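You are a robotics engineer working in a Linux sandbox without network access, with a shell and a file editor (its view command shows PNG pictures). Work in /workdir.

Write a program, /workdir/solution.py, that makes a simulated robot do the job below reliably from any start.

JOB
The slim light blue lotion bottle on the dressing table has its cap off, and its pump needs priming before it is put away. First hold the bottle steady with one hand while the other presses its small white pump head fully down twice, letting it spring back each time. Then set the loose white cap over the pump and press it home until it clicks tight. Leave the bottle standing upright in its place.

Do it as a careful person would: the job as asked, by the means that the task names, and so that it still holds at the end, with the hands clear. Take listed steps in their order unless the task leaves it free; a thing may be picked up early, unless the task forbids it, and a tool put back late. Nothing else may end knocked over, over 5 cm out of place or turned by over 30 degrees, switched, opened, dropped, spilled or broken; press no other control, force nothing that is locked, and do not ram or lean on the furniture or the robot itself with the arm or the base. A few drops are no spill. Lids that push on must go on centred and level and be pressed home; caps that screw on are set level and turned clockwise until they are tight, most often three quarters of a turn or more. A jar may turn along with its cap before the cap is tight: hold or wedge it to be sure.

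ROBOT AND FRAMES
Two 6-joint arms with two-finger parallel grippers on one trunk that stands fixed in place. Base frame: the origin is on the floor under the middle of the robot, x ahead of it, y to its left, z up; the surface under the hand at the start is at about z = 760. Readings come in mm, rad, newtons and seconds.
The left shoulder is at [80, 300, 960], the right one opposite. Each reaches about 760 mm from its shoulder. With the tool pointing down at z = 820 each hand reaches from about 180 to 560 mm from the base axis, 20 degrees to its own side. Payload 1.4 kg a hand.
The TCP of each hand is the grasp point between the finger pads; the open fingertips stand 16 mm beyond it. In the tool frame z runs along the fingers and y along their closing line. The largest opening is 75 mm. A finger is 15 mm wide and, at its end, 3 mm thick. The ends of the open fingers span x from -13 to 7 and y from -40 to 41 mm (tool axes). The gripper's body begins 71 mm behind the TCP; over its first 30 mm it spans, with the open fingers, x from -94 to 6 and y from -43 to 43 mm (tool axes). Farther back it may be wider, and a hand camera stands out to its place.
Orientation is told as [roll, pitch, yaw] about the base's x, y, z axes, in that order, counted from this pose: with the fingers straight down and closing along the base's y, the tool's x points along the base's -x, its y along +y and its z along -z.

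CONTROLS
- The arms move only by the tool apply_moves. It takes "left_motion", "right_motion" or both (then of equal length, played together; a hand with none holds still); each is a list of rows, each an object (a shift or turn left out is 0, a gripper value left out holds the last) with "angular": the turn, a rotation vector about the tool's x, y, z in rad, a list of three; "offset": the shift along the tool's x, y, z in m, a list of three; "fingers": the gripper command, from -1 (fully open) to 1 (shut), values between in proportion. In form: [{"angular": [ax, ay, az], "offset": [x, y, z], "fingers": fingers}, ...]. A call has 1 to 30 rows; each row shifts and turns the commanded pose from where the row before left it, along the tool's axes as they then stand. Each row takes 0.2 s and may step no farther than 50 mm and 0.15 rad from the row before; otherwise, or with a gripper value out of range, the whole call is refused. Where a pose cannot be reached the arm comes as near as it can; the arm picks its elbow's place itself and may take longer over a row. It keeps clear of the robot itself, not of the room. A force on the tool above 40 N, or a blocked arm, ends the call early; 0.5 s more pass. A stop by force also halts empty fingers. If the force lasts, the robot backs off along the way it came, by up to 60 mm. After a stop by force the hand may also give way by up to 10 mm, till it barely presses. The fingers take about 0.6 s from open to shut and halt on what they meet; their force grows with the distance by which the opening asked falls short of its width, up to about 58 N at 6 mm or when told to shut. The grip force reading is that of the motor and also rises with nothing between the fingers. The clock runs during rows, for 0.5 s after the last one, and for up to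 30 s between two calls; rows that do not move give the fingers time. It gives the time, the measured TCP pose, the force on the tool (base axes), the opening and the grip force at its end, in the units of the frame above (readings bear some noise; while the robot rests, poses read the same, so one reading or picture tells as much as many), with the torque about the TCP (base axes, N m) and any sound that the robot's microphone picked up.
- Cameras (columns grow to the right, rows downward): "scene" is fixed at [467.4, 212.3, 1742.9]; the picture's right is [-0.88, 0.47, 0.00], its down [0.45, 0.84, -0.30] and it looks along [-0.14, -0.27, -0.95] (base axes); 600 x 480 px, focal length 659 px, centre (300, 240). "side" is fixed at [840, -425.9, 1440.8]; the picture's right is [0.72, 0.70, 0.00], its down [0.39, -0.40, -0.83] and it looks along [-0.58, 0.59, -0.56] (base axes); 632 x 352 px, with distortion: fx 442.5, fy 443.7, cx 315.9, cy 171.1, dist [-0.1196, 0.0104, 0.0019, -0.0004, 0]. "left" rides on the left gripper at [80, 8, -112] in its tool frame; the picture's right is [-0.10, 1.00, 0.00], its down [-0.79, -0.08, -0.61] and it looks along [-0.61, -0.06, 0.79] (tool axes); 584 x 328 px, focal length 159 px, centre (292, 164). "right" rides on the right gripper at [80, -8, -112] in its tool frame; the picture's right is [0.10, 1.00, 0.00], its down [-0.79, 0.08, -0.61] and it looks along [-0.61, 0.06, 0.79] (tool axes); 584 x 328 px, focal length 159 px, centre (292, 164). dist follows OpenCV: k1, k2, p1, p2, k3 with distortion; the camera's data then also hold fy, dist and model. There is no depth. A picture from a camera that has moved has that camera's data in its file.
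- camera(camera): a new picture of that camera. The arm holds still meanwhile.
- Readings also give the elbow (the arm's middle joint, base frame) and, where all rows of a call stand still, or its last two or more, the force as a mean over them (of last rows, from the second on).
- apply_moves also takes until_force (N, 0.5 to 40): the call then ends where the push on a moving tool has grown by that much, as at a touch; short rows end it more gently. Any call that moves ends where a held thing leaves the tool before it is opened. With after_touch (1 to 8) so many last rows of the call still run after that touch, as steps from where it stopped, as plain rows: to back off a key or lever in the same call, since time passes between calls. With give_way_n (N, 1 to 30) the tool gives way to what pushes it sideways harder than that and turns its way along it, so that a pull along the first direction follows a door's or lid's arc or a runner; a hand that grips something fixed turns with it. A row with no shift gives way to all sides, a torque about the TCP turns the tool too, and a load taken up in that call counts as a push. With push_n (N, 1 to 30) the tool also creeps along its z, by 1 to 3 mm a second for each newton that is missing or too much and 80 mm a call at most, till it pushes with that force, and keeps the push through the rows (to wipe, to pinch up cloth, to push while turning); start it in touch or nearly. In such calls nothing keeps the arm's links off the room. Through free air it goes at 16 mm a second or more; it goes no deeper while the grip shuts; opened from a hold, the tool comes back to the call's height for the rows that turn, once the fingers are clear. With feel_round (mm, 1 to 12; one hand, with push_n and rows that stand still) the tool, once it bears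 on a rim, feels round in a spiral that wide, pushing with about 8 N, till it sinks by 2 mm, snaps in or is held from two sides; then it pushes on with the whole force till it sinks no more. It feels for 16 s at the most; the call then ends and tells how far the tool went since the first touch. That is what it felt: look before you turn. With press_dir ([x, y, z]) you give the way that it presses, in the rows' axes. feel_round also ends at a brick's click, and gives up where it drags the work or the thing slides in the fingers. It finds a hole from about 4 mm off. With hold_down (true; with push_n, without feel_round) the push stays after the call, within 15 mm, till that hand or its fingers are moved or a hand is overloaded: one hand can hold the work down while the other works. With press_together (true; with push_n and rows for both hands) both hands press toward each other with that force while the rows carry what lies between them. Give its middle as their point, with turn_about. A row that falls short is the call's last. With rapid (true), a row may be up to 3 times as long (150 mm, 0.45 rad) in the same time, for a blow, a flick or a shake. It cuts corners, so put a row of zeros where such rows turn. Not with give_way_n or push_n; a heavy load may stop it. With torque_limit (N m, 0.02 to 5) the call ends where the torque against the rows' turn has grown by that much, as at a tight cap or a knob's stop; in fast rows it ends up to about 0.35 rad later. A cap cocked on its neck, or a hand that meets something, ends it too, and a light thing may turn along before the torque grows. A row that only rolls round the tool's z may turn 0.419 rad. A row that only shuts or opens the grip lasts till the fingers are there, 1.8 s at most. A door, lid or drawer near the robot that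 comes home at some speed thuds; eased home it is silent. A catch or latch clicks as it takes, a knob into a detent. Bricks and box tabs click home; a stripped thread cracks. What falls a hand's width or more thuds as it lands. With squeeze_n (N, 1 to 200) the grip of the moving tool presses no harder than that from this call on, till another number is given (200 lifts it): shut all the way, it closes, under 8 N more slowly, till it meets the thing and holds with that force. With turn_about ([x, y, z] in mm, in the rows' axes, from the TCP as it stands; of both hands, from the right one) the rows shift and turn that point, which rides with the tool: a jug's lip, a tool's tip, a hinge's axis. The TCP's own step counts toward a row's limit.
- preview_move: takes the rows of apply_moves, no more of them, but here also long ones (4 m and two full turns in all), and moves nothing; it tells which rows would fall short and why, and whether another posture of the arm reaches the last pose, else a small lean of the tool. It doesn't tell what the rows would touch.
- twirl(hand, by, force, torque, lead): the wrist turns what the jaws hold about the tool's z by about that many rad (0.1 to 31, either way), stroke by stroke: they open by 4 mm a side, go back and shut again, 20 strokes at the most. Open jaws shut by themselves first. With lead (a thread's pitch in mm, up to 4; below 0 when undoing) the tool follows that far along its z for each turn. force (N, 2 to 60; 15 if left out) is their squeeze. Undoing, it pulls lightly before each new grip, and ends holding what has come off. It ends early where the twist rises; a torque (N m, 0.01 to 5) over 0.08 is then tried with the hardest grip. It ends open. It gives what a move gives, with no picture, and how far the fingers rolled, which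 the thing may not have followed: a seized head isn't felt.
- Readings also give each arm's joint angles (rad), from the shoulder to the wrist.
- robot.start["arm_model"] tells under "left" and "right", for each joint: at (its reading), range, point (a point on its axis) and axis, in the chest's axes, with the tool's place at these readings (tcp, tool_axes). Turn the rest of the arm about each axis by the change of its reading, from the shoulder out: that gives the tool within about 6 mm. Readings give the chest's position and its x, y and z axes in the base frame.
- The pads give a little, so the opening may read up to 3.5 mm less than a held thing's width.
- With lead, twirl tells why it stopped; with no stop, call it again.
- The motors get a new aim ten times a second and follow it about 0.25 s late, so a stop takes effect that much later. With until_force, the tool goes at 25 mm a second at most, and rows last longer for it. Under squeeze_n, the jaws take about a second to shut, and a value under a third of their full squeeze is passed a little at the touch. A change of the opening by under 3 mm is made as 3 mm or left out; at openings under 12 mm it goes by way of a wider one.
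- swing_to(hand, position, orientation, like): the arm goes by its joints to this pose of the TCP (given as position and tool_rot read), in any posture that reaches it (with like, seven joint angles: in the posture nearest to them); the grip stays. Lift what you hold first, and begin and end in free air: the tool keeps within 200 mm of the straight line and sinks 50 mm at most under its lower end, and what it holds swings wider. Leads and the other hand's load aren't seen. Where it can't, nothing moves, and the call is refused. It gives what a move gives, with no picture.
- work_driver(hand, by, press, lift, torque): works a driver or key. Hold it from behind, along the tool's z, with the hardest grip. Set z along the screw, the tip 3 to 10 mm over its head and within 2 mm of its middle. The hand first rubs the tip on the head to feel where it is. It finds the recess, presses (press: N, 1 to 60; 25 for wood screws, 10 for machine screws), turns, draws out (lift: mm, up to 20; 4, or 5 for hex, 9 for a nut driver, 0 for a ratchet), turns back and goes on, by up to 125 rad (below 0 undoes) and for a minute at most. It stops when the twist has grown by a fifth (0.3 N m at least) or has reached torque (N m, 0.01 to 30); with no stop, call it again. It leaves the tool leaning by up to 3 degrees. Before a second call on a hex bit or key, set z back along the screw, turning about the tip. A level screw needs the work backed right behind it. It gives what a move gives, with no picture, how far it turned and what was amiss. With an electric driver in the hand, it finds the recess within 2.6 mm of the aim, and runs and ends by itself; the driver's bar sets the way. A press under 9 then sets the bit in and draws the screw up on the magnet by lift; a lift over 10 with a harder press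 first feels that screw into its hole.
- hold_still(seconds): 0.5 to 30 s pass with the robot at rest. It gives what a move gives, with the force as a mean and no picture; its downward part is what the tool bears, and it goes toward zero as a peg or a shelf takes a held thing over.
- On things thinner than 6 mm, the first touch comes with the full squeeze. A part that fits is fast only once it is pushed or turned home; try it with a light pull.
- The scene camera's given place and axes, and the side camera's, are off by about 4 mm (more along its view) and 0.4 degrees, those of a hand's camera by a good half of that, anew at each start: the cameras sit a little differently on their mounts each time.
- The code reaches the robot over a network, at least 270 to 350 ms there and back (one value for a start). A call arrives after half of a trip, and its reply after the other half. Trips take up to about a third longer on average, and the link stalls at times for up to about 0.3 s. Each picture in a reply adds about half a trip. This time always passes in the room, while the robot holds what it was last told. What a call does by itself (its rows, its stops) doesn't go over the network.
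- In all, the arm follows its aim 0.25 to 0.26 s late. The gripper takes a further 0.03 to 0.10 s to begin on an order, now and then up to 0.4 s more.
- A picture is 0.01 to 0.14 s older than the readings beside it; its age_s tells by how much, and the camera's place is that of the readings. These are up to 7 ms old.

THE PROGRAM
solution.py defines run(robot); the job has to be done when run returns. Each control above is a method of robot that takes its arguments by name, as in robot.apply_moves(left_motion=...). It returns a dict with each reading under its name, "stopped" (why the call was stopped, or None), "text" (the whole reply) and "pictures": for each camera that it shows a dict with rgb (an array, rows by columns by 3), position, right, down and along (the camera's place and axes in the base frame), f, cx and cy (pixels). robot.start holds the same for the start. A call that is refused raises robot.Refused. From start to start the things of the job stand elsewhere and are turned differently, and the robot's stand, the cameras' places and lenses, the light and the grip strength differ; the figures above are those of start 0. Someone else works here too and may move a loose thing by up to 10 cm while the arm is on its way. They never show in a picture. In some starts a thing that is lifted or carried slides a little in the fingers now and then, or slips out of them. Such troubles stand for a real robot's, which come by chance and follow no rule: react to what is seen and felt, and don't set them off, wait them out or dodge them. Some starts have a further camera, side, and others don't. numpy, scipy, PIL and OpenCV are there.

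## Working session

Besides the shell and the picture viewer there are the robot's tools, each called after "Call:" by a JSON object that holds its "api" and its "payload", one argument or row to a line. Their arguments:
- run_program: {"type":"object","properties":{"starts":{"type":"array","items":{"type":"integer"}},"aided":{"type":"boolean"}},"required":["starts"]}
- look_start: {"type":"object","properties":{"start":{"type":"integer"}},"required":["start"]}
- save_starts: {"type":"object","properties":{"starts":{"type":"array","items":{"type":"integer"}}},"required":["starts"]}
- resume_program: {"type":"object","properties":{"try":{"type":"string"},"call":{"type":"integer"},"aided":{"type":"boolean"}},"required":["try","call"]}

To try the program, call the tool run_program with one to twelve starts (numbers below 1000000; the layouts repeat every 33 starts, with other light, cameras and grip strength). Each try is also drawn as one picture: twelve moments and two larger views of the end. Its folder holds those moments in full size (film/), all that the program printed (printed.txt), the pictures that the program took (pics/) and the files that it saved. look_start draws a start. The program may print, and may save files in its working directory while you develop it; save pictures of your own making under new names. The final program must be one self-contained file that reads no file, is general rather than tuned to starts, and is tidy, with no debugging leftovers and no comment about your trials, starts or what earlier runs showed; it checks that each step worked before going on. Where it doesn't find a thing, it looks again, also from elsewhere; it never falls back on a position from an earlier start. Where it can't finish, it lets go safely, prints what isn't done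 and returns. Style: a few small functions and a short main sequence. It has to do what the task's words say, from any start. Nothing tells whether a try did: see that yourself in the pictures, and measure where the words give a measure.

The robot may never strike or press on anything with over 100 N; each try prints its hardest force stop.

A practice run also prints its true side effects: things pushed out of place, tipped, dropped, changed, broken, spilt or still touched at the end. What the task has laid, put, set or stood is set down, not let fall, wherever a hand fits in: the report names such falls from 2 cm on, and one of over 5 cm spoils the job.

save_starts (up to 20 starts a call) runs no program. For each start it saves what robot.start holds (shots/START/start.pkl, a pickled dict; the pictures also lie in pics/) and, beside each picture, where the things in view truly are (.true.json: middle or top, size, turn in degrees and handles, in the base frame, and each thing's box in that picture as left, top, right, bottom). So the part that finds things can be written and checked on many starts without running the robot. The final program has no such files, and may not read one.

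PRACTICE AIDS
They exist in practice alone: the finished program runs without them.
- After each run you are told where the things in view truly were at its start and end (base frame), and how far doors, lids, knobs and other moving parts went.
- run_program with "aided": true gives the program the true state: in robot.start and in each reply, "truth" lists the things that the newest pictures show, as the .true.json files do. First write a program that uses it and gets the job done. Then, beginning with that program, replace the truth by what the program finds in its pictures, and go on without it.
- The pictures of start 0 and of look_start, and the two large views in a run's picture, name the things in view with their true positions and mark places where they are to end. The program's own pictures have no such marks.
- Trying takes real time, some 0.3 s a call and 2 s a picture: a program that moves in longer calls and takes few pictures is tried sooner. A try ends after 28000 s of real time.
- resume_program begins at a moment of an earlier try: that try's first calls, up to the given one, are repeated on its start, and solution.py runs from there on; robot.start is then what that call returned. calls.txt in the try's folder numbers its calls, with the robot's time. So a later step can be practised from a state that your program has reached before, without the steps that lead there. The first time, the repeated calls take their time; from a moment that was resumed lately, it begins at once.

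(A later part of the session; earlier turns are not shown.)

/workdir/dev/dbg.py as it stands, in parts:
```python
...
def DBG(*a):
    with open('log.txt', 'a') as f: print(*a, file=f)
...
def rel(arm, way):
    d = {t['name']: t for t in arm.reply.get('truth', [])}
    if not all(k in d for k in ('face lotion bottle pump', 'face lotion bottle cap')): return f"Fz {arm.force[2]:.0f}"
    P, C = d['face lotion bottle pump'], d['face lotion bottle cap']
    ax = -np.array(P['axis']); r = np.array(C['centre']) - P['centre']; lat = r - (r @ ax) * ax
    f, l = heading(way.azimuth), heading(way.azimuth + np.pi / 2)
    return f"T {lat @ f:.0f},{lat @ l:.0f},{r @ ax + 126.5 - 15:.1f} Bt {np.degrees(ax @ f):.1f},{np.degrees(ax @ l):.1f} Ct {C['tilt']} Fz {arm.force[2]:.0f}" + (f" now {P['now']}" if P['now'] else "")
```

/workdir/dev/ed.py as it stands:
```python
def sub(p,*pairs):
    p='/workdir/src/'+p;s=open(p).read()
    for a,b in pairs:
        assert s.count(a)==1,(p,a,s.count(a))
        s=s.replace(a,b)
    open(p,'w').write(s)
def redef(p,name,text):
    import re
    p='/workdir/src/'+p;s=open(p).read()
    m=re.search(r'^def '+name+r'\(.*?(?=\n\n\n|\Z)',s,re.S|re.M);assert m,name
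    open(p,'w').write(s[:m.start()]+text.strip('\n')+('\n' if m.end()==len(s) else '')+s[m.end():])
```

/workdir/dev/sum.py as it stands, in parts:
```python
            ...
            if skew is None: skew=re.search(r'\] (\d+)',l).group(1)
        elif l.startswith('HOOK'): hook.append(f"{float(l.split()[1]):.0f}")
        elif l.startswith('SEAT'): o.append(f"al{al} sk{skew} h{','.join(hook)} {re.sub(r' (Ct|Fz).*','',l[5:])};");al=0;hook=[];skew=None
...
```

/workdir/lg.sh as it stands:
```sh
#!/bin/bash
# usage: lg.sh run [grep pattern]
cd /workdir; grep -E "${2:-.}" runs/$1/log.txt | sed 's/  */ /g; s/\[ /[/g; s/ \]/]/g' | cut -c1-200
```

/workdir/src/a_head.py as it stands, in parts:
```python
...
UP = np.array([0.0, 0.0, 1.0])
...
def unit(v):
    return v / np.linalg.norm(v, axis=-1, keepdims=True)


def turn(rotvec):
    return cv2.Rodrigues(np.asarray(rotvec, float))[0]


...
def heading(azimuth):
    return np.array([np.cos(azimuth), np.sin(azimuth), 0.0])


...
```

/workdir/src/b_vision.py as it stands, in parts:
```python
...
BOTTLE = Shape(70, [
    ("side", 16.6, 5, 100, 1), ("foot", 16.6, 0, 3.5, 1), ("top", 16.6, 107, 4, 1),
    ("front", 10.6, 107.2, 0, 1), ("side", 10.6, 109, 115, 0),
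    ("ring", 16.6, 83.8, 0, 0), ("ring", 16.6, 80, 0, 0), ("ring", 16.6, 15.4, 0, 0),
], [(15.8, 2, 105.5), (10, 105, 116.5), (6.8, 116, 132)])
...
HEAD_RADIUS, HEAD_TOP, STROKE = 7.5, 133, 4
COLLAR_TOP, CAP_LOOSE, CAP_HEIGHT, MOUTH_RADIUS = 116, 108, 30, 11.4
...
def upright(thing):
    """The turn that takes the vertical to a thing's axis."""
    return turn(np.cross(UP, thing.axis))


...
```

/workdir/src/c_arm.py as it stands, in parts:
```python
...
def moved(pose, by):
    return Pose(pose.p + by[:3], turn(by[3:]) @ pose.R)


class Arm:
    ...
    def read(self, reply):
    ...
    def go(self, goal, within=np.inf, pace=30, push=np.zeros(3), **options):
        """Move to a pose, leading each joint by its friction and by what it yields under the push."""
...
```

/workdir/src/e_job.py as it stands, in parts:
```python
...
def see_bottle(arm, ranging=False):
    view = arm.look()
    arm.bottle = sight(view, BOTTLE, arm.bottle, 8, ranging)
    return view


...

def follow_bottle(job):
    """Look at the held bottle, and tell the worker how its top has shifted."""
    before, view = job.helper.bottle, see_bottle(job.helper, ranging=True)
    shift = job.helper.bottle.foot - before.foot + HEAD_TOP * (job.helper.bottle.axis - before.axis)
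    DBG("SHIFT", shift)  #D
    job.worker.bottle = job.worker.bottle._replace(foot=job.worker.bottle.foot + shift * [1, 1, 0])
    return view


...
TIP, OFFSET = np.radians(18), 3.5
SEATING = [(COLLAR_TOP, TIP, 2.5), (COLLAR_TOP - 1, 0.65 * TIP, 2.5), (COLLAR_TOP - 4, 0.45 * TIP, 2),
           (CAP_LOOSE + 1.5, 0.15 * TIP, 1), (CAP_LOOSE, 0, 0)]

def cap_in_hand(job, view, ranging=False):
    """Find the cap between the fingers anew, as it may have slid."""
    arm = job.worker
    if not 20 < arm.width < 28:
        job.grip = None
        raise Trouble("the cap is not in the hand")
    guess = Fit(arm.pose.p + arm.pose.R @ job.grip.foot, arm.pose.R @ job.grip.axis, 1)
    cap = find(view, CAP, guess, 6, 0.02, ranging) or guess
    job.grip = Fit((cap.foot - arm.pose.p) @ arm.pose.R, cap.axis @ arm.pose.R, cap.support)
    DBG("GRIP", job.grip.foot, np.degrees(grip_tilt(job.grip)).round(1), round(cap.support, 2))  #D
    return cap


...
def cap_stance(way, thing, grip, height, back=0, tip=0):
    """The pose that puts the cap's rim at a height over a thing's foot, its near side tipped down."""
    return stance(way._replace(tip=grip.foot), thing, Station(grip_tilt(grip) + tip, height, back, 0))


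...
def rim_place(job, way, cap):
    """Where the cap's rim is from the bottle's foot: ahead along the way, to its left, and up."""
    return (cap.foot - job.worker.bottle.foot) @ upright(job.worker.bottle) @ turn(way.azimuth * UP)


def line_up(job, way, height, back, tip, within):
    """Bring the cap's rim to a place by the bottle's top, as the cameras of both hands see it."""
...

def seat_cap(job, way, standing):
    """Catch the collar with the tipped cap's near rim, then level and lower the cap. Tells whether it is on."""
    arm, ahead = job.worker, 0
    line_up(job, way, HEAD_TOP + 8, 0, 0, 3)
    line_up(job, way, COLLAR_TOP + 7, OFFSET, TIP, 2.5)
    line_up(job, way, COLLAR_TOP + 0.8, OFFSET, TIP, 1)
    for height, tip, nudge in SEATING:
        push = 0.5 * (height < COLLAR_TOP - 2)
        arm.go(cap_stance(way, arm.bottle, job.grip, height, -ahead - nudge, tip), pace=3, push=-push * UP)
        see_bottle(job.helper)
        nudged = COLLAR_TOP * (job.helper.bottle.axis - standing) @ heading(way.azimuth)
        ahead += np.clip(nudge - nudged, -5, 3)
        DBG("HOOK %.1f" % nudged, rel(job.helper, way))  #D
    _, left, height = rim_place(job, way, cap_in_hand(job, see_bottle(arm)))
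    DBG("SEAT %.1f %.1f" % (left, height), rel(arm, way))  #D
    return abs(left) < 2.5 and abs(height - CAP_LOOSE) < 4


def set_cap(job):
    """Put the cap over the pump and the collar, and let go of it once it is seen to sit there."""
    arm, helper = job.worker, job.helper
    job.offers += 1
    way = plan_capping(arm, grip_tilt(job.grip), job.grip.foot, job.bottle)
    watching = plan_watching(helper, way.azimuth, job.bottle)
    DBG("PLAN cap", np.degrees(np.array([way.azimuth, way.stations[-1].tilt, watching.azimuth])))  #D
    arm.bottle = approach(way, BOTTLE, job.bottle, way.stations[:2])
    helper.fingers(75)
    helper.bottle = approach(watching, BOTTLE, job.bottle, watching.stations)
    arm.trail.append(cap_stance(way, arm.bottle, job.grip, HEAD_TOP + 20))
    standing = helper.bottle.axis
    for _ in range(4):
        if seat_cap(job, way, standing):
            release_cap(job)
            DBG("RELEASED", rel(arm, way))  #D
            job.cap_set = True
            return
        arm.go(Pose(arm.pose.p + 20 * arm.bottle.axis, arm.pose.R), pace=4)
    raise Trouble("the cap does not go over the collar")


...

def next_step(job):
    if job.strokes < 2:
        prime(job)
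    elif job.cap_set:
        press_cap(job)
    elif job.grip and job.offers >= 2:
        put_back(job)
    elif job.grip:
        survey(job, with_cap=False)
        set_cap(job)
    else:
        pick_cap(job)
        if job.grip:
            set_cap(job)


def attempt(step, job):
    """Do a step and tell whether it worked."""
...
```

```bash
cd /workdir && cat dev/ed.py && python3 - <<'E'
exec(open('/workdir/dev/ed.py').read())
redef('e_job.py','follow_bottle','''def shift_at(height, before, after):
    """How far a point on a thing's axis has moved."""
    return after.foot - before.foot + height * (after.axis - before.axis)


def follow_bottle(job):
    """Look at the held bottle, and tell the worker how its top has shifted."""
    before, view = job.helper.bottle, see_bottle(job.helper, ranging=True)
    shift = shift_at(HEAD_TOP, before, job.helper.bottle)
    DBG("SHIFT", shift)  #D
    job.worker.bottle = job.worker.bottle._replace(foot=job.worker.bottle.foot + shift * [1, 1, 0])
    return view
''')
redef('e_job.py','seat_cap','''def cap_sits(job, way):
    """Whether the cap, which is over the pump and so as far away as the bottle, has passed the collar's top."""
    view = see_bottle(job.worker)
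    cap, bottle = cap_in_hand(job, view), job.worker.bottle
    ray = unit(bottle.foot + BOTTLE.middle * bottle.axis - view.eye)
    raw = rim_place(job, way, cap)  #D
    farther = ray * rim_place(job, way, cap)[0] / (ray @ heading(way.azimuth))
    job.worker.bottle = bottle._replace(foot=bottle.foot + farther)
    see_bottle(job.worker)
    _, left, height = rim_place(job, way, cap)
    DBG("SEAT %.1f %.1f (%.0f,%.0f)" % (left, height, raw[0], raw[2]), rel(job.worker, way))  #D
    return abs(left) < 2.5 and height < CAP_LOOSE + 4


def seat_cap(job, way, standing):
    """Catch the collar with the tipped cap's near rim, then level and lower the cap."""
    arm, ahead = job.worker, 0
    line_up(job, way, HEAD_TOP + 8, 0, 0, 3)
    level = arm.bottle
    line_up(job, way, COLLAR_TOP + 7, OFFSET, TIP, 2.5)
    line_up(job, way, COLLAR_TOP + 0.8, OFFSET, TIP, 1)
    tipped, untouched = arm.bottle, job.helper.bottle._replace(axis=standing)
    drift = shift_at(COLLAR_TOP, tipped, level)    # the arm's error changes as the hand turns
    DBG("DRIFT", drift @ turn(way.azimuth * UP))  #D
    for height, tip, nudge in SEATING:
        arm.bottle = tipped._replace(foot=tipped.foot + drift * (1 - tip / TIP))
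        push = 0.5 * (height < COLLAR_TOP - 2)
        arm.go(cap_stance(way, arm.bottle, job.grip, height, -ahead - nudge, tip), pace=3, push=-push * UP)
        see_bottle(job.helper)
        nudged = shift_at(COLLAR_TOP, untouched, job.helper.bottle) @ heading(way.azimuth)
        ahead += np.clip(nudge - nudged, -5, 3)
        DBG("HOOK %.1f" % nudged, rel(job.helper, way))  #D
''')
sub('e_job.py',('''        if seat_cap(job, way, standing):
''','''        seat_cap(job, way, standing)
        if cap_sits(job, way):
'''))
E
./mk.sh src/d_plan.py src/e_job.py; grep -n "def cap_sits" -B3 -A16 src/e_job.py | head -30
```

```text
def sub(p,*pairs):
    p='/workdir/src/'+p;s=open(p).read()
    for a,b in pairs:
        assert s.count(a)==1,(p,a,s.count(a))
        s=s.replace(a,b)
    open(p,'w').write(s)
def redef(p,name,text):
    import re
    p='/workdir/src/'+p;s=open(p).read()
    m=re.search(r'^def '+name+r'\(.*?(?=\n\n\n|\Z)',s,re.S|re.M);assert m,name
    open(p,'w').write(s[:m.start()]+text.strip('\n')+('\n' if m.end()==len(s) else '')+s[m.end():])
329-            return
330-
331-
332:def cap_sits(job, way):
333-    """Whether the cap, which is over the pump and so as far away as the bottle, has passed the collar's top."""
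334-    view = see_bottle(job.worker)
335-    cap, bottle = cap_in_hand(job, view), job.worker.bottle
336-    ray = unit(bottle.foot + BOTTLE.middle * bottle.axis - view.eye)
337-    raw = rim_place(job, way, cap)  #D
338-    farther = ray * rim_place(job, way, cap)[0] / (ray @ heading(way.azimuth))
339-    job.worker.bottle = bottle._replace(foot=bottle.foot + farther)
340-    see_bottle(job.worker)
341-    _, left, height = rim_place(job, way, cap)
342-    DBG("SEAT %.1f %.1f (%.0f,%.0f)" % (left, height, raw[0], raw[2]), rel(job.worker, way))  #D
343-    return abs(left) < 2.5 and height < CAP_LOOSE + 4
344-
345-
346-def seat_cap(job, way, standing):
347-    """Catch the collar with the tipped cap's near rim, then level and lower the cap."""
348-    arm, ahead = job.worker, 0
```

```bash
cd /workdir && python3 - <<'E'
exec(open('/workdir/dev/ed.py').read())
redef('e_job.py','cap_sits','''def cap_sits(job, way):
    """Whether the cap has passed the collar's top. It is over the pump, which tells how far off the bottle is."""
    view = see_bottle(job.worker)
    cap, bottle = cap_in_hand(job, view), job.worker.bottle
    place = rim_place(job, way, cap)
    ray = (bottle.foot + BOTTLE.middle * bottle.axis - view.eye) @ upright(bottle) @ turn(way.azimuth * UP)
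    _, left, height = place - ray * place[0] / ray[0]
    DBG("SEAT %.1f %.1f (%.0f,%.0f)" % (left, height, place[0], place[2]), rel(job.worker, way))  #D
    return abs(left) < 2.5 and -6 < height - CAP_LOOSE < 4
''')
sub('e_job.py',('''def next_step(job):
    if job.strokes < 2:''','''def next_step(job):
    if not grips_cap(job.worker):
        job.grip = None
    if job.strokes < 2:'''),
('''def cap_in_hand(job, view, ranging=False):''','''def grips_cap(arm):
    return 20 < arm.width < 28


def cap_in_hand(job, view, ranging=False):'''),
('''    if not 20 < arm.width < 28:
        job.grip = None
''','''    if not grips_cap(arm):
'''),
('''    if job.grip:
        attempt(put_back, job)''','''    if job.grip and grips_cap(job.worker):
        attempt(put_back, job)'''))
E
sed -i "s/        elif l.startswith('HOOK')/        elif l.startswith('DRIFT'): o.append('dr'+','.join(f'{float(v):.0f}' for v in l[7:-1].split()))\n        elif l.startswith('HOOK')/" dev/sum.py
./mk.sh src/d_plan.py src/e_job.py
```

```text
(no output)
```

Call:
{"api": "run_program", "payload": {
  "starts": [101,115,100,102,104,106],
  "aided": true
}}

```text
start 101: the program ran to its end; ended at 1043 s after 697 calls; force stops 0; side effects: pile face lotion/cap on the floor; spilled 4 ml or g; picture: runs/032_start101/film.png
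truly, at the start (base frame, mm): face lotion bottle middle [369.0, -144.0, 818.0], turned 135.0 degrees; face lotion bottle pump middle [369.0, -144.0, 886.0], slid to -0.0 (shut 0.0, open 4.0); honey cream jar lid middle [625.0, 365.0, 797.0], turned -75.0 degrees; honey cream jar middle [625.0, 365.0, 780.0], turned -75.0 degrees; face lotion bottle cap middle [440.0, 50.0, 775.0], turned -90.0 degrees; aloe cream jar lid middle [660.0, 280.0, 803.0], turned -15.0 degrees; expired clay mask jar lid middle [640.0, 190.0, 798.0], turned -90.0 degrees; aloe cream jar middle [660.0, 280.0, 782.0], turned -15.0 degrees; expired clay mask jar middle [640.0, 190.0, 781.0], turned -90.0 degrees; shea butter jar lid middle [678.0, 339.0, 795.0], turned -16.0 degrees; shea butter jar middle [678.0, 339.0, 779.0], turned -16.0 degrees; sleep cream jar lid middle [660.0, 445.0, 797.0], turned -132.0 degrees; lip balm stick cap middle [640.0, 110.0, 816.0], turned -90.0 degrees; give-away box middle [700.0, -320.0, 805.0], turned -92.0 degrees; lip balm stick middle [640.0, 110.0, 792.0], turned -90.0 degrees; enzyme mask jar lid middle [702.0, 244.0, 783.0], turned 5.0 degrees
truly, at the end (base frame, mm): face lotion bottle middle [383.0, -139.0, 818.0], turned 131.0 degrees; face lotion bottle pump middle [383.0, -139.0, 886.0], slid to -0.0 (shut 0.0, open 4.0); honey cream jar lid middle [625.0, 365.0, 797.0], turned -75.0 degrees; honey cream jar middle [625.0, 365.0, 780.0], turned -75.0 degrees; aloe cream jar lid middle [660.0, 280.0, 803.0], turned -15.0 degrees; aloe cream jar middle [660.0, 280.0, 782.0], turned -15.0 degrees; sleep cream jar lid middle [660.0, 445.0, 797.0], turned -132.0 degrees; expired clay mask jar lid middle [640.0, 190.0, 798.0], turned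 -90.0 degrees; shea butter jar lid middle [678.0, 339.0, 795.0], turned -16.0 degrees; sleep cream jar middle [660.0, 445.0, 781.0], turned -132.0 degrees; expired clay mask jar middle [640.0, 190.0, 781.0], turned -90.0 degrees; shea butter jar middle [678.0, 339.0, 779.0], turned -16.0 degrees; day cream jar lid middle [635.0, 525.0, 798.0], turned -40.0 degrees; give-away box middle [700.0, -320.0, 805.0], turned -92.0 degrees; day cream jar middle [635.0, 525.0, 781.0], turned -40.0 degrees; lip balm stick cap middle [640.0, 110.0, 816.0], turned -90.0 degrees
truly, parts that move: face lotion bottle pump slides from 0 (shut) to 4 (open) mm: -0 at the start, -0 to 4 on the way, -0 at the end
Trouble: the cap did not click
Trouble: the cap did not click
Trouble: the cap did not click
Trouble: the cap did not click
Trouble: the cap did not click
Trouble: the cap did not click
Trouble: the cap did not click
Trouble: the fingertip does not settle over the bottle
Trouble: the cap did not click
Trouble: the fingertip does not settle over the bottle
Not done: pressing the cap home

start 115: the program ran to its end; ended at 324 s after 233 calls; force stops 0; side effects: none; picture: runs/032_start115/film.png
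truly, at the start (base frame, mm): face lotion bottle middle [546.0, 88.0, 818.0], turned -160.0 degrees; face lotion bottle pump middle [546.0, 88.0, 886.0], slid to -0.0 (shut 0.0, open 4.0); face lotion bottle cap middle [490.0, 100.0, 775.0], turned -90.0 degrees; expired clay mask jar lid middle [690.0, 240.0, 798.0], turned -90.0 degrees; honey cream jar lid middle [675.0, 415.0, 797.0], turned -75.0 degrees; expired clay mask jar middle [690.0, 240.0, 781.0], turned -90.0 degrees; honey cream jar middle [675.0, 415.0, 780.0], turned -75.0 degrees; aloe cream jar lid middle [710.0, 330.0, 803.0], turned -15.0 degrees; aloe cream jar middle [710.0, 330.0, 782.0], turned -15.0 degrees; lip balm stick cap middle [690.0, 160.0, 816.0], turned -90.0 degrees; lip balm stick middle [690.0, 160.0, 792.0], turned -90.0 degrees; shea butter jar lid middle [728.0, 389.0, 795.0], turned -16.0 degrees; shea butter jar middle [728.0, 389.0, 779.0], turned -16.0 degrees; enzyme mask jar lid middle [752.0, 294.0, 783.0], turned 5.0 degrees; give-away box middle [750.0, -270.0, 805.0], turned -92.0 degrees; lip balm stick cap middle [710.0, 110.0, 816.0], turned -70.0 degrees
truly, at the end (base frame, mm): face lotion bottle middle [539.0, 97.0, 818.0], turned -157.0 degrees; face lotion bottle pump middle [539.0, 97.0, 886.0], slid to -0.0 (shut 0.0, open 4.0); face lotion bottle cap middle [539.0, 97.0, 882.0], turned -98.0 degrees; honey cream jar lid middle [675.0, 415.0, 797.0], turned -75.0 degrees; honey cream jar middle [675.0, 415.0, 780.0], turned -75.0 degrees; expired clay mask jar lid middle [690.0, 240.0, 798.0], turned -90.0 degrees; aloe cream jar lid middle [710.0, 330.0, 803.0], turned -15.0 degrees; expired clay mask jar middle [690.0, 240.0, 781.0], turned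 -90.0 degrees; aloe cream jar middle [710.0, 330.0, 782.0], turned -15.0 degrees; shea butter jar lid middle [728.0, 389.0, 795.0], turned -16.0 degrees; lip balm stick cap middle [690.0, 160.0, 816.0], turned -90.0 degrees; shea butter jar middle [728.0, 389.0, 779.0], turned -16.0 degrees; sleep cream jar lid middle [710.0, 495.0, 797.0], turned -132.0 degrees; lip balm stick middle [690.0, 160.0, 792.0], turned -90.0 degrees; day cream jar lid middle [685.0, 575.0, 798.0], turned -40.0 degrees; enzyme mask jar lid middle [752.0, 294.0, 783.0], turned 5.0 degrees
truly, parts that move: face lotion bottle pump slides from 0 (shut) to 4 (open) mm: -0 at the start, -0 to 4 on the way, -0 at the end
The pump is primed and the cap is on tight.

start 100: the program ran to its end; ended at 273 s after 182 calls; force stops 0; side effects: none; picture: runs/032_start100/film.png
truly, at the start (base frame, mm): face lotion bottle middle [449.0, 39.0, 818.0], turned 99.0 degrees; face lotion bottle pump middle [449.0, 39.0, 886.0], slid to -0.0 (shut 0.0, open 4.0); face lotion bottle cap middle [490.0, 100.0, 775.0], turned -90.0 degrees; expired clay mask jar lid middle [690.0, 240.0, 798.0], turned -90.0 degrees; honey cream jar lid middle [675.0, 415.0, 797.0], turned -75.0 degrees; expired clay mask jar middle [690.0, 240.0, 781.0], turned -90.0 degrees; honey cream jar middle [675.0, 415.0, 780.0], turned -75.0 degrees; aloe cream jar lid middle [710.0, 330.0, 803.0], turned -15.0 degrees; aloe cream jar middle [710.0, 330.0, 782.0], turned -15.0 degrees; lip balm stick cap middle [690.0, 160.0, 816.0], turned -90.0 degrees; lip balm stick middle [690.0, 160.0, 792.0], turned -90.0 degrees; shea butter jar lid middle [728.0, 389.0, 795.0], turned -16.0 degrees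; shea butter jar middle [728.0, 389.0, 779.0], turned -16.0 degrees; give-away box middle [750.0, -270.0, 805.0], turned -92.0 degrees; enzyme mask jar lid middle [752.0, 294.0, 783.0], turned 5.0 degrees; lip balm stick cap middle [710.0, 110.0, 816.0], turned -70.0 degrees
truly, at the end (base frame, mm): face lotion bottle middle [451.0, 37.0, 818.0], turned 98.0 degrees; face lotion bottle pump middle [451.0, 37.0, 886.0], slid to -0.0 (shut 0.0, open 4.0); face lotion bottle cap middle [451.0, 37.0, 882.0], turned -30.0 degrees; honey cream jar lid middle [675.0, 415.0, 797.0], turned -75.0 degrees; honey cream jar middle [675.0, 415.0, 780.0], turned -75.0 degrees; aloe cream jar lid middle [710.0, 330.0, 803.0], turned -15.0 degrees; expired clay mask jar lid middle [690.0, 240.0, 798.0], turned -90.0 degrees; expired clay mask jar middle [690.0, 240.0, 781.0], turned -90.0 degrees; aloe cream jar middle [710.0, 330.0, 782.0], turned -15.0 degrees; lip balm stick cap middle [690.0, 160.0, 816.0], turned -90.0 degrees; sleep cream jar lid middle [710.0, 495.0, 797.0], turned -132.0 degrees; lip balm stick middle [690.0, 160.0, 792.0], turned -90.0 degrees; day cream jar lid middle [685.0, 575.0, 798.0], turned -40.0 degrees; give-away box middle [750.0, -270.0, 805.0], turned -92.0 degrees; enzyme mask jar lid middle [752.0, 294.0, 783.0], turned 5.0 degrees; day cream jar middle [685.0, 575.0, 781.0], turned -40.0 degrees
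truly, parts that move: face lotion bottle pump slides from 0 (shut) to 4 (open) mm: -0 at the start, -0 to 4 on the way, -0 at the end
The pump is primed and the cap is on tight.

start 102: the program ran to its end; ended at 316 s after 211 calls; force stops 0; side effects: none; picture: runs/032_start102/film.png
truly, at the start (base frame, mm): face lotion bottle middle [432.0, -73.0, 818.0], turned 90.0 degrees; face lotion bottle pump middle [432.0, -73.0, 886.0], slid to -0.0 (shut 0.0, open 4.0); honey cream jar lid middle [625.0, 365.0, 797.0], turned -75.0 degrees; honey cream jar middle [625.0, 365.0, 780.0], turned -75.0 degrees; face lotion bottle cap middle [440.0, 50.0, 775.0], turned -90.0 degrees; aloe cream jar lid middle [660.0, 280.0, 803.0], turned -15.0 degrees; expired clay mask jar lid middle [640.0, 190.0, 798.0], turned -90.0 degrees; aloe cream jar middle [660.0, 280.0, 782.0], turned -15.0 degrees; expired clay mask jar middle [640.0, 190.0, 781.0], turned -90.0 degrees; shea butter jar lid middle [678.0, 339.0, 795.0], turned -16.0 degrees; shea butter jar middle [678.0, 339.0, 779.0], turned -16.0 degrees; sleep cream jar lid middle [660.0, 445.0, 797.0], turned -132.0 degrees; lip balm stick cap middle [640.0, 110.0, 816.0], turned -90.0 degrees; give-away box middle [700.0, -320.0, 805.0], turned -92.0 degrees; sleep cream jar middle [660.0, 445.0, 781.0], turned -132.0 degrees; lip balm stick middle [640.0, 110.0, 792.0], turned -90.0 degrees
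truly, at the end (base frame, mm): face lotion bottle middle [434.0, -77.0, 818.0], turned 89.0 degrees; face lotion bottle pump middle [434.0, -77.0, 886.0], slid to -0.0 (shut 0.0, open 4.0); face lotion bottle cap middle [434.0, -77.0, 882.0], turned -90.0 degrees; honey cream jar lid middle [625.0, 365.0, 797.0], turned -75.0 degrees; honey cream jar middle [625.0, 365.0, 780.0], turned -75.0 degrees; aloe cream jar lid middle [660.0, 280.0, 803.0], turned -15.0 degrees; sleep cream jar lid middle [660.0, 445.0, 797.0], turned -132.0 degrees; aloe cream jar middle [660.0, 280.0, 782.0], turned -15.0 degrees; shea butter jar lid middle [678.0, 339.0, 795.0], turned -16.0 degrees; expired clay mask jar lid middle [640.0, 190.0, 798.0], turned -90.0 degrees; sleep cream jar middle [660.0, 445.0, 781.0], turned -132.0 degrees; day cream jar lid middle [635.0, 525.0, 798.0], turned -40.0 degrees; shea butter jar middle [678.0, 339.0, 779.0], turned -16.0 degrees; expired clay mask jar middle [640.0, 190.0, 781.0], turned -90.0 degrees; day cream jar middle [635.0, 525.0, 781.0], turned -40.0 degrees; give-away box middle [700.0, -320.0, 805.0], turned -92.0 degrees
truly, parts that move: face lotion bottle pump slides from 0 (shut) to 4 (open) mm: -0 at the start, -0 to 4 on the way, -0 at the end
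Trouble: the cap is not in the hand
The pump is primed and the cap is on tight.

start 104: the program ran to its end; ended at 286 s after 194 calls; force stops 0; side effects: none; picture: runs/032_start104/film.png
truly, at the start (base frame, mm): face lotion bottle middle [591.0, 119.0, 818.0], turned 135.0 degrees; face lotion bottle pump middle [591.0, 119.0, 886.0], slid to -0.0 (shut 0.0, open 4.0); face lotion bottle cap middle [540.0, 100.0, 775.0], turned -90.0 degrees; expired clay mask jar lid middle [740.0, 240.0, 798.0], turned -90.0 degrees; honey cream jar lid middle [725.0, 415.0, 797.0], turned -75.0 degrees; expired clay mask jar middle [740.0, 240.0, 781.0], turned -90.0 degrees; honey cream jar middle [725.0, 415.0, 780.0], turned -75.0 degrees; aloe cream jar lid middle [760.0, 330.0, 803.0], turned -15.0 degrees; lip balm stick cap middle [740.0, 160.0, 816.0], turned -90.0 degrees; aloe cream jar middle [760.0, 330.0, 782.0], turned -15.0 degrees; lip balm stick middle [740.0, 160.0, 792.0], turned -90.0 degrees; lip balm stick cap middle [760.0, 110.0, 816.0], turned -70.0 degrees; give-away box middle [800.0, -270.0, 805.0], turned -92.0 degrees; enzyme mask jar lid middle [802.0, 294.0, 783.0], turned 5.0 degrees; lip balm stick middle [760.0, 110.0, 792.0], turned -70.0 degrees; enzyme mask jar middle [802.0, 294.0, 773.0], turned 5.0 degrees
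truly, at the end (base frame, mm): face lotion bottle middle [587.0, 124.0, 818.0], turned 137.0 degrees; face lotion bottle pump middle [587.0, 124.0, 886.0], slid to -0.0 (shut 0.0, open 4.0); face lotion bottle cap middle [587.0, 124.0, 882.0], turned -128.0 degrees; honey cream jar lid middle [725.0, 415.0, 797.0], turned -75.0 degrees; honey cream jar middle [725.0, 415.0, 780.0], turned -75.0 degrees; expired clay mask jar lid middle [740.0, 240.0, 798.0], turned -90.0 degrees; aloe cream jar lid middle [760.0, 330.0, 803.0], turned -15.0 degrees; expired clay mask jar middle [740.0, 240.0, 781.0], turned -90.0 degrees; aloe cream jar middle [760.0, 330.0, 782.0], turned -15.0 degrees; lip balm stick cap middle [740.0, 160.0, 816.0], turned -90.0 degrees
truly, parts that move: face lotion bottle pump slides from 0 (shut) to 4 (open) mm: -0 at the start, -0 to 4 on the way, -0 at the end
The pump is primed and the cap is on tight.

start 106: the program ran to its end; ended at 282 s after 188 calls; force stops 0; side effects: none; picture: runs/032_start106/film.png
truly, at the start (base frame, mm): face lotion bottle middle [550.0, 9.0, 818.0], turned -19.0 degrees; face lotion bottle pump middle [550.0, 9.0, 886.0], slid to -0.0 (shut 0.0, open 4.0); honey cream jar lid middle [625.0, 365.0, 797.0], turned -75.0 degrees; honey cream jar middle [625.0, 365.0, 780.0], turned -75.0 degrees; face lotion bottle cap middle [440.0, 50.0, 775.0], turned -90.0 degrees; aloe cream jar lid middle [660.0, 280.0, 803.0], turned -15.0 degrees; expired clay mask jar lid middle [640.0, 190.0, 798.0], turned -90.0 degrees; aloe cream jar middle [660.0, 280.0, 782.0], turned -15.0 degrees; expired clay mask jar middle [640.0, 190.0, 781.0], turned -90.0 degrees; shea butter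 jar lid middle [678.0, 339.0, 795.0], turned -16.0 degrees; shea butter jar middle [678.0, 339.0, 779.0], turned -16.0 degrees; sleep cream jar lid middle [660.0, 445.0, 797.0], turned -132.0 degrees; give-away box middle [700.0, -320.0, 805.0], turned -92.0 degrees; lip balm stick cap middle [640.0, 110.0, 816.0], turned -90.0 degrees; sleep cream jar middle [660.0, 445.0, 781.0], turned -132.0 degrees; lip balm stick middle [640.0, 110.0, 792.0], turned -90.0 degrees
truly, at the end (base frame, mm): face lotion bottle middle [547.0, 15.0, 818.0], turned -16.0 degrees; face lotion bottle pump middle [547.0, 15.0, 886.0], slid to -0.0 (shut 0.0, open 4.0); honey cream jar lid middle [625.0, 365.0, 797.0], turned -75.0 degrees; honey cream jar middle [625.0, 365.0, 780.0], turned -75.0 degrees; aloe cream jar lid middle [660.0, 280.0, 803.0], turned -15.0 degrees; sleep cream jar lid middle [660.0, 445.0, 797.0], turned -132.0 degrees; shea butter jar lid middle [678.0, 339.0, 795.0], turned -16.0 degrees; aloe cream jar middle [660.0, 280.0, 782.0], turned -15.0 degrees; expired clay mask jar lid middle [640.0, 190.0, 798.0], turned -90.0 degrees; day cream jar lid middle [635.0, 525.0, 798.0], turned -40.0 degrees; sleep cream jar middle [660.0, 445.0, 781.0], turned -132.0 degrees; shea butter jar middle [678.0, 339.0, 779.0], turned -16.0 degrees; retinol cream jar lid middle [357.0, 679.0, 794.0], turned 0.0 degrees; expired clay mask jar middle [640.0, 190.0, 781.0], turned -90.0 degrees; day cream jar middle [635.0, 525.0, 781.0], turned -40.0 degrees; give-away box middle [700.0, -320.0, 805.0], turned -92.0 degrees
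truly, parts that move: face lotion bottle pump slides from 0 (shut) to 4 (open) mm: -0 at the start, -0 to 4 on the way, -0 at the end
The pump is primed and the cap is on tight.
```

```bash
cd /workdir && python3 dev/sum.py 032
```

```text
100: || hold left [-55 65 26] aim(-0,-0)2 13N/3.4 22N-28N/4.0 S128.75; 13N/3.7 23N-32N/4.0 S128.75; || pick left [-90 50] 30 || cap [-30 51 60] dr-3,3,3 al5 sk3 h2,2,0,1,2 0.4 109.0 (2,108) T 0,0,108.5 Bt 0.0,0.0; || hold left [-55 65 26] aim(0,-0)1 12N snap 22N || END 2 True d3 z882] tilt 0
101: || hold left [-75 45 26] aim(-2,1)3 13N/3.5 21N-30N/4.0 S128.75; 12N/2.8 21N-30N/4.0 S128.75; || pick right [40 38] 69 || cap [30 37 -60] dr0,-0,1 al6 sk2 h4,5,6,5,2 0.9 106.4 (-8,112) T -9,1,115.9 Bt -2.6,0.2; thud, thud, thud, thud MOVED[10,6,0] || hold left [-75 45 26] aim(-0,2)1 10N/2.5 18N-29N-31N-33N/4.0 !!the cap did not click!! || hold right [55 -65 28] aim(-0,-1)1 12N/3.1 21N-32N-32N/4.0 !!the cap did not click!! || hold left [-75 45 26] aim(2,1)2 10N/2.2 19N-27N-33N/4.0 !!the cap did not click!! || hold right [55 -65 28] aim(-1,0)3 13N/3.2 22N-31N-30N-31N/4.0 !!the cap did not click!! || hold left [-75 45 26] aim(4,2)5 aim(2,-2)1 12N/2.7 19N-28N-33N/4.0 !!the cap did not click!! || hold right [55 -65 28] aim(-2,0)6 aim(-1,-0)6 aim(-0,-2)6 aim(-1,-2)5 aim(-0,-2)2 9N/2.3 22N-27N-28N/4.0 !!the cap did not click!! || hold left [-75 45 26] aim(-1,1)1 10N/2.1 18N-26N-33N/4.0 !!the cap did not click!! || hold right [55 -65 28] aim(-0,0)12 aim(0,-2)11 aim(-1,-1)11 aim(-0,-2)11 aim(0,-2)8 !!the fingertip does not settle over the bottle!! || hold left [-75 45 26] aim(4,3)4 aim(1,-1)1 12N/2.5 19N-27N-32N/4.0 !!the cap did not click!! || hold right [55 -65 28] aim(-1,-1)11 aim(-0,-1)9 aim(-0,-2)11 aim(-0,-2)10 aim(-0,-1)11 !!the fingertip does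 not settle over the bottle!! || END 2 False d15 END 2 False B [383, -139, 818] tilt 0 | P [383, -139, 886] now -0.0
102: || hold left [-65 55 26] aim(-1,-2)2 12N/2.7 20N-29N/4.0 S128.5; 12N/3.1 18N-30N/4.0 S128.5; || pick right [40 38] 29 !!the cap is not in the hand!! || pick left [-40 38] 35 || cap [-40 38 50] dr1,1,-1 al7 sk0 h1,3,2,2,1 0.3 108.1 (-0,108) T -0,0,108.5 Bt -1.2,0.5; || hold right [60 -60 26] aim(2,-2)2 snap 15N || END 2 True d4 z882] tilt 0
104: || hold right [60 -60 38] aim(2,-3)2 11N/2.6 22N-28N/4.0 S128.25; 12N/3.1 19N-28N/4.0 S128.25; || pick left [20 50] 21 || cap [-20 50 60] dr2,-2,-0 al8 sk3 h1,3,2,1,1 -0.5 109.2 (1,109) T -1,-1,109.5 Bt 0.0,0.0; || hold right [60 -60 38] aim(2,-8)3 14N snap 22N || END 2 True d6 z882] tilt 0
106: || hold right [65 -55 34] aim(-2,2)2 15N/3.4 23N-29N/4.0 S129.0; 13N/3.1 21N-27N-28N/4.0 MOVED[-7,6,0] S129.0; || pick right [40 42] 41 || cap [30 41 -60] dr8,4,-3 al8 sk3 h-2,2,2,4,4 0.7 109.3 (2,108) T 0,0,108.5 Bt 0.0,0.0; || hold right [65 -55 34] aim(2,-2)3 12N snap 24N || END 2 True d7 END 2 True B [547, 15, 818] tilt 0 | P [547, 15, 886] now -0.0
115: || hold right [70 -50 26] aim(0,-2)3 10N/2.7 21N-29N/4.0 S129.5; 13N/3.4 22N-30N/4.0 S129.75; || pick left [-10 50] 23 || cap [-20 50 70] MOVED[-8,5,0] dr8,3,-4 al6 sk2 h1,4,0,4,2 0.2 112.1 (0,112) T 0,0,107.5 Bt 0.5,0.2; dr7,-0,-4 al9 sk0 h1,4,2,1,1 -0.1 109.6 (-0,110) T 0,0,108.5 Bt 0.0,0.0; || hold right [65 -55 26] aim?4 18N snap 27N || END 2 True d11 z882] tilt 0
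```

```bash
cd /workdir && ./lg.sh 032_start101 | awk '/PLAN cap/{f=1} f' | grep -v '^find cap' | sed 's/ | P .* | C / | C /; s/ F \[.*w 2[0-9.]* t [0-9.]*//' | awk '/RELEASED/{print;exit} {print}' | tail -62 | cut -c1-150
```

```text
find bottle 0.69 0.75 moved [0. -0.1 -0.] -> [384.8 -140.7 753.8] [-1.5 -1.9]
CROSS [-1.9 -1.3 1.4] 0.83
ALIGN V [-1.3 -1. 142.] 2 T -2,-1,142.5 Bt 0.0,0.0 Ct 1 Fz -1
go right [361.8 -147.8 905.8] err [-0.6 -0.1 -3.] | B [369, -145, 818] tilt 0 | C [362, -148, 901] tilt 17
go right [361.8 -147.8 905.8] err [-1.2 0. 0.3] | B [369, -145, 818] tilt 0 | C [363, -149, 898] tilt 17
find bottle 0.76 0.84 moved [-1.1 0.5 -0.7] -> [365.9 -137.2 759.8] [1.5 -2.6]
GRIP [14.5 -0.3 17.7] 36.1 0.83
find bottle 0.7 0.78 moved [-0. -0.1 -0.] -> [384.8 -140.8 753.7] [-1.4 -1.9]
CROSS [0.2 0.1 0.] 0.82
ALIGN V [-1.6 -0.4 123.9] 0 T -7,-0,123.5 Bt 0.0,0.0 Ct 17 Fz 2
go right [361.1 -148.2 898.5] err [-1.4 -0.4 0.3] | B [369, -145, 818] tilt 0 | C [362, -148, 891] tilt 17
go right [361.1 -148.2 898.5] err [-0.8 -0.5 -0.3] | B [369, -145, 818] tilt 0 | C [361, -148, 891] tilt 18
find bottle 0.8 0.87 moved [0.7 -1.4 0.2] -> [366.4 -138.8 760.] [1.5 -2.6]
GRIP [14.5 -0.3 17.7] 36.1 0.67
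find bottle 0.69 0.73 moved [0. 0. -0.1] -> [384.8 -140.8 753.7] [-1.4 -1.9]
CROSS [-0.7 -0.4 0.5] 0.91
ALIGN V [-3.2 1.5 117.3] 0 T -8,1,116.5 Bt 0.0,0.0 Ct 18 Fz 0
go right [362.5 -149. 898.3] err [0.2 0.1 1.8] | B [369, -145, 818] tilt 0 | C [361, -149, 889] tilt 17
go right [362.5 -149. 898.3] err [-1. 0. -0.9] | B [369, -145, 818] tilt 0 | C [363, -149, 891] tilt 17
go right [362.5 -149. 898.3] err [-0.5 -0.3 -0.5] | B [369, -145, 818] tilt 0 | C [362, -149, 891] tilt 17
find bottle 0.78 0.83 moved [-0.7 0.4 -0.] -> [366.4 -138. 759.5] [1.4 -2.4]
GRIP [14.6 -0.1 17.8] 36.1 0.75
find bottle 0.69 0.75 moved [0.2 0.1 0.] -> [384.9 -140.7 753.7] [-1.4 -1.9]
CROSS [-0.7 -0.5 0.2] 0.96
ALIGN V [-3.3 -0.8 117.5] 0 T -8,0,116.5 Bt 0.0,0.0 Ct 17 Fz -1
go right [362.5 -147.9 898.2] err [-0.4 0.8 0.9] | B [369, -145, 818] tilt 0 | C [363, -150, 890] tilt 17
go right [362.5 -147.9 898.2] err [0.3 -0.2 -1.3] | B [369, -145, 818] tilt 0 | C [362, -149, 892] tilt 17
go right [362.5 -147.9 898.2] err [0.2 -0. 1.3] | B [369, -145, 818] tilt 0 | C [362, -149, 889] tilt 17
go right [362.5 -147.9 898.2] err [-0. 0.3 -2.] | B [369, -145, 818] tilt 0 | C [362, -149, 892] tilt 17
find bottle 0.79 0.8 moved [-0.3 0.1 0.3] -> [366.8 -137.3 759.6] [1.4 -2.4]
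GRIP [14.7 -0.2 17.9] 36.1 0.74
find bottle 0.67 0.79 moved [-0.2 -0.2 0.2] -> [384.7 -140.9 753.9] [-1.4 -1.9]
CROSS [-0.2 -0.1 -0.] 0.85
ALIGN V [-3.5 -0.6 118.4] 0 T -8,0,117.5 Bt 0.0,0.0 Ct 17 Fz -3
go right [362.2 -147.5 898.7] err [0.4 0.1 0.6] | B [369, -145, 818] tilt 0 | C [362, -149, 891] tilt 17
find bottle 0.78 0.78 moved [-0.6 -0.2 -0.4] -> [366.4 -137.4 759.3] [1.4 -2.3]
GRIP [14.6 -0.6 17.8] 36.1 0.76
find bottle 0.68 0.76 moved [0. -0. -0.] -> [384.8 -140.9 753.9] [-1.5 -1.9]
CROSS [0.2 0.1 0.] 0.94
ALIGN V [-3. -0.4 116.8] 0 T -8,0,115.5 Bt 0.0,0.0 Ct 17 Fz 1
DRIFT [0.4 -0. 1.3]
go right [366.3 -144.4 897.4] err [0.7 -0.1 0.7] | B [373, -142, 818] tilt 0 | C [365, -146, 889] tilt 17
find bottle 0.67 0.73 moved [3.9 2.4 0.1] -> [388.6 -138.5 754.] [-1.6 -2.]
HOOK 4.2 T -8,0,114.5 Bt 0.0,0.0 Ct 17 Fz 3
go right [367.1 -144. 897.3] err [0.9 0.4 -0.2] | B [374, -141, 818] tilt 0 | C [366, -146, 890] tilt 11
find bottle 0.66 0.75 moved [0.7 0.6 0.1] -> [389.3 -137.9 754.] [-1.5 -1.9]
HOOK 5.3 T -9,-0,115.5 Bt 0.0,0.0 Ct 11 Fz 3
go right [365.5 -144.7 894.7] err [-2. -1. -2.6] | B [375, -141, 818] tilt 0 | C [367, -146, 890] tilt 8
find bottle 0.67 0.75 moved [1.6 0.9 0.2] -> [390.9 -137. 754.2] [-1.9 -2.2]
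HOOK 6.3 T -9,-0,114.6 Bt -0.5,0.3 Ct 8 Fz 3
go right [362.8 -146.1 892.7] err [-4. -1.8 -5.4] | B [374, -141, 818] tilt 1 | C [366, -146, 891] tilt 4
find bottle 0.64 0.74 moved [-0.1 -0.1 0.2] -> [390.7 -137. 754.4] [-2.2 -2.4]
HOOK 5.2 T -8,0,115.6 Bt -0.8,-0.2 Ct 4 Fz 3
go right [359.3 -148.1 891.4] err [-5.7 -2.8 -7.] | B [373, -142, 819] tilt 3 | C [363, -147, 891] tilt 2
find bottle 0.67 0.76 moved [-0.1 -0. 0.4] -> [390.7 -137.1 754.9] [-3.5 -3.1]
HOOK 2.3 T -8,0,115.9 Bt -2.6,0.2 Ct 2 Fz 3
find bottle 0.72 0.67 moved [2.5 0. 2.6] -> [369.1 -137.4 763.1] [1.1 -1.9]
GRIP [14.6 -0. 17.8] 36.1 0.64
SEAT 0.9 106.4 (-8,112) T -9,1,115.9 Bt -2.6,0.2 Ct 2 Fz 1
 TEXT ['heard: thud, thud, thud, thud']
fingers right 50 50.2
RELEASED Fz 0
```

```bash
cd /workdir && ./lg.sh 032_start102 | awk '/PLAN pick/{f=1} f' | sed 's/ | P .* | C / | C /; s/ F \[.*w / w /' | awk '/TROUBLE/{print;exit} {print}' | cut -c1-170; cat dev/t28.py
```

```text
PLAN pick right [40. 38.] 29
fingers right 46 45.6
go right [367.1 -131.9 950.] err [-0. 0.2 -1.8] w 45.6 t 104.2 | B [431, -75, 818] tilt 0 | C [440, 50, 775] tilt 0
find bottle 0.72 0.86 moved [4.9 15.9 18.1] -> [440.9 -58.1 778.1] [-3.2 -1.8]
go right [374.5 6.3 956.9] err [0.8 -0.3 -1.] w 45.6 t 107.0 | B [431, -75, 818] tilt 0 | C [440, 50, 775] tilt 0
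find cap 0.65 0.66 moved [0.1 13.6 -8.2] -> [450.3 81. 774.4] [-3.2 -1.8]
go right [420.8 57.2 837.2] err [0.5 0.4 -1.4] w 45.6 t 110.3 | B [431, -75, 818] tilt 0 | C [440, 50, 775] tilt 0
find cap 0.61 0.68 moved [-8.8 -8.7 -1.9] -> [441.5 72.2 772.5] [-3.1 -1.8]
go right [433.8 66.3 810.] err [-0.9 -0.1 -2.4] w 45.6 t 112.4 | B [431, -75, 818] tilt 0 | C [440, 50, 775] tilt 0
go right [433.8 66.3 810.] err [-0.8 -1.4 -2.7] w 45.6 t 113.5 | B [431, -75, 818] tilt 0 | C [440, 50, 775] tilt 0
go right [433.8 66.3 810.] err [-1. -1.2 -2.4] w 45.6 t 114.5 | B [431, -75, 818] tilt 0 | C [440, 50, 775] tilt 0
go right [433.8 66.3 810.] err [-0.8 -1.3 -2.3] w 45.6 t 115.6 | B [431, -75, 818] tilt 0 | C [440, 50, 775] tilt 0
find cap 0.57 0.54 moved [5.6 2.5 -3.4] -> [447.2 74.8 769.1] [-3.2 -1.8]
go right [445.9 74. 792.] err [-0.6 -1.2 -2.8] w 45.6 t 117.6 | B [431, -75, 818] tilt 0 | C [440, 50, 775] tilt 0
go right [445.9 74. 792.] err [-0.4 -1.6 -2.8] w 45.6 t 118.7 | B [431, -75, 818] tilt 0 | C [440, 50, 775] tilt 0
go right [445.9 74. 792.] err [-0.6 -0.1 -1.2] w 45.6 t 119.7 | B [431, -75, 818] tilt 0 | C [440, 50, 775] tilt 0
go right [445.9 74. 792.] err [-0.1 -0.9 0.5] w 45.6 t 120.8 | B [431, -75, 818] tilt 0 | C [440, 50, 775] tilt 0
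find cap 0.57 0.46 moved [7.1 4.2 -7.9] -> [454.3 79. 761.2] [-3.2 -1.8]
go right [453. 78.3 784.2] err [1.5 -0.5 -6.2] w 45.6 t 122.7 | B [431, -75, 818] tilt 0 | C [440, 50, 775] tilt 0
go right [453. 78.3 784.2] err [1.4 -0.6 -6.] w 45.6 t 123.7 | B [431, -75, 818] tilt 0 | C [440, 50, 775] tilt 0
go right [453. 78.3 784.2] err [1.3 -0.2 -5.7] w 45.6 t 124.8 | B [431, -75, 818] tilt 0 | C [440, 50, 775] tilt 0
go right [453. 78.3 784.2] err [1.3 -0.3 -5.8] w 45.6 t 125.8 | B [431, -75, 818] tilt 0 | C [440, 50, 775] tilt 0
find cap 0.5 0.51 moved [-7.4 -7. 6.8] -> [446.8 72. 768.] [-3.2 -1.8]
fingers right 0 0.0
TROUBLE the cap is not in the hand
# bottle fits with outline: run idx... (appends rows to /tmp/rows)
import sys
exec(open('/workdir/dev/show.py').read().split("if __name__")[0])
ims=[]
for spec in sys.argv[1:]:
  d,idx=spec.split(':')
  R=[r for r in records('runs/'+d) if r.get('shape')=='bottle']
  for i in map(int,idx.split(',')):
    r=R[i];v=View(r['picture']);foot,axis,sup=r['fit']
    near=abs(v.eye[2]-foot[2])<110
    c=v.project(foot+(120 if near else 85)*axis);z=3.4 if near else 2.4;size=250
    M=np.array([[-z,0,size/2+z*c[0]],[0,-z,size/2+z*c[1]]],float)
    im=cv2.warpAffine(np.ascontiguousarray(r['picture']['rgb'][...,::-1]),M,(size,size),flags=cv2.INTER_CUBIC)
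    for p in v.project(outline(v,BOTTLE,foot,axis)[0])[::2]: cv2.circle(im,tuple(map(int,np.round(M@np.r_[p,1]))),1,(0,0,255),-1)
    cv2.putText(im,f"{d[-3:]} {i} {sup:.2f}",(3,13),0,0.45,(0,255,255),1);ims.append(im)
sheet(ims,'/tmp/m.png',6)
```

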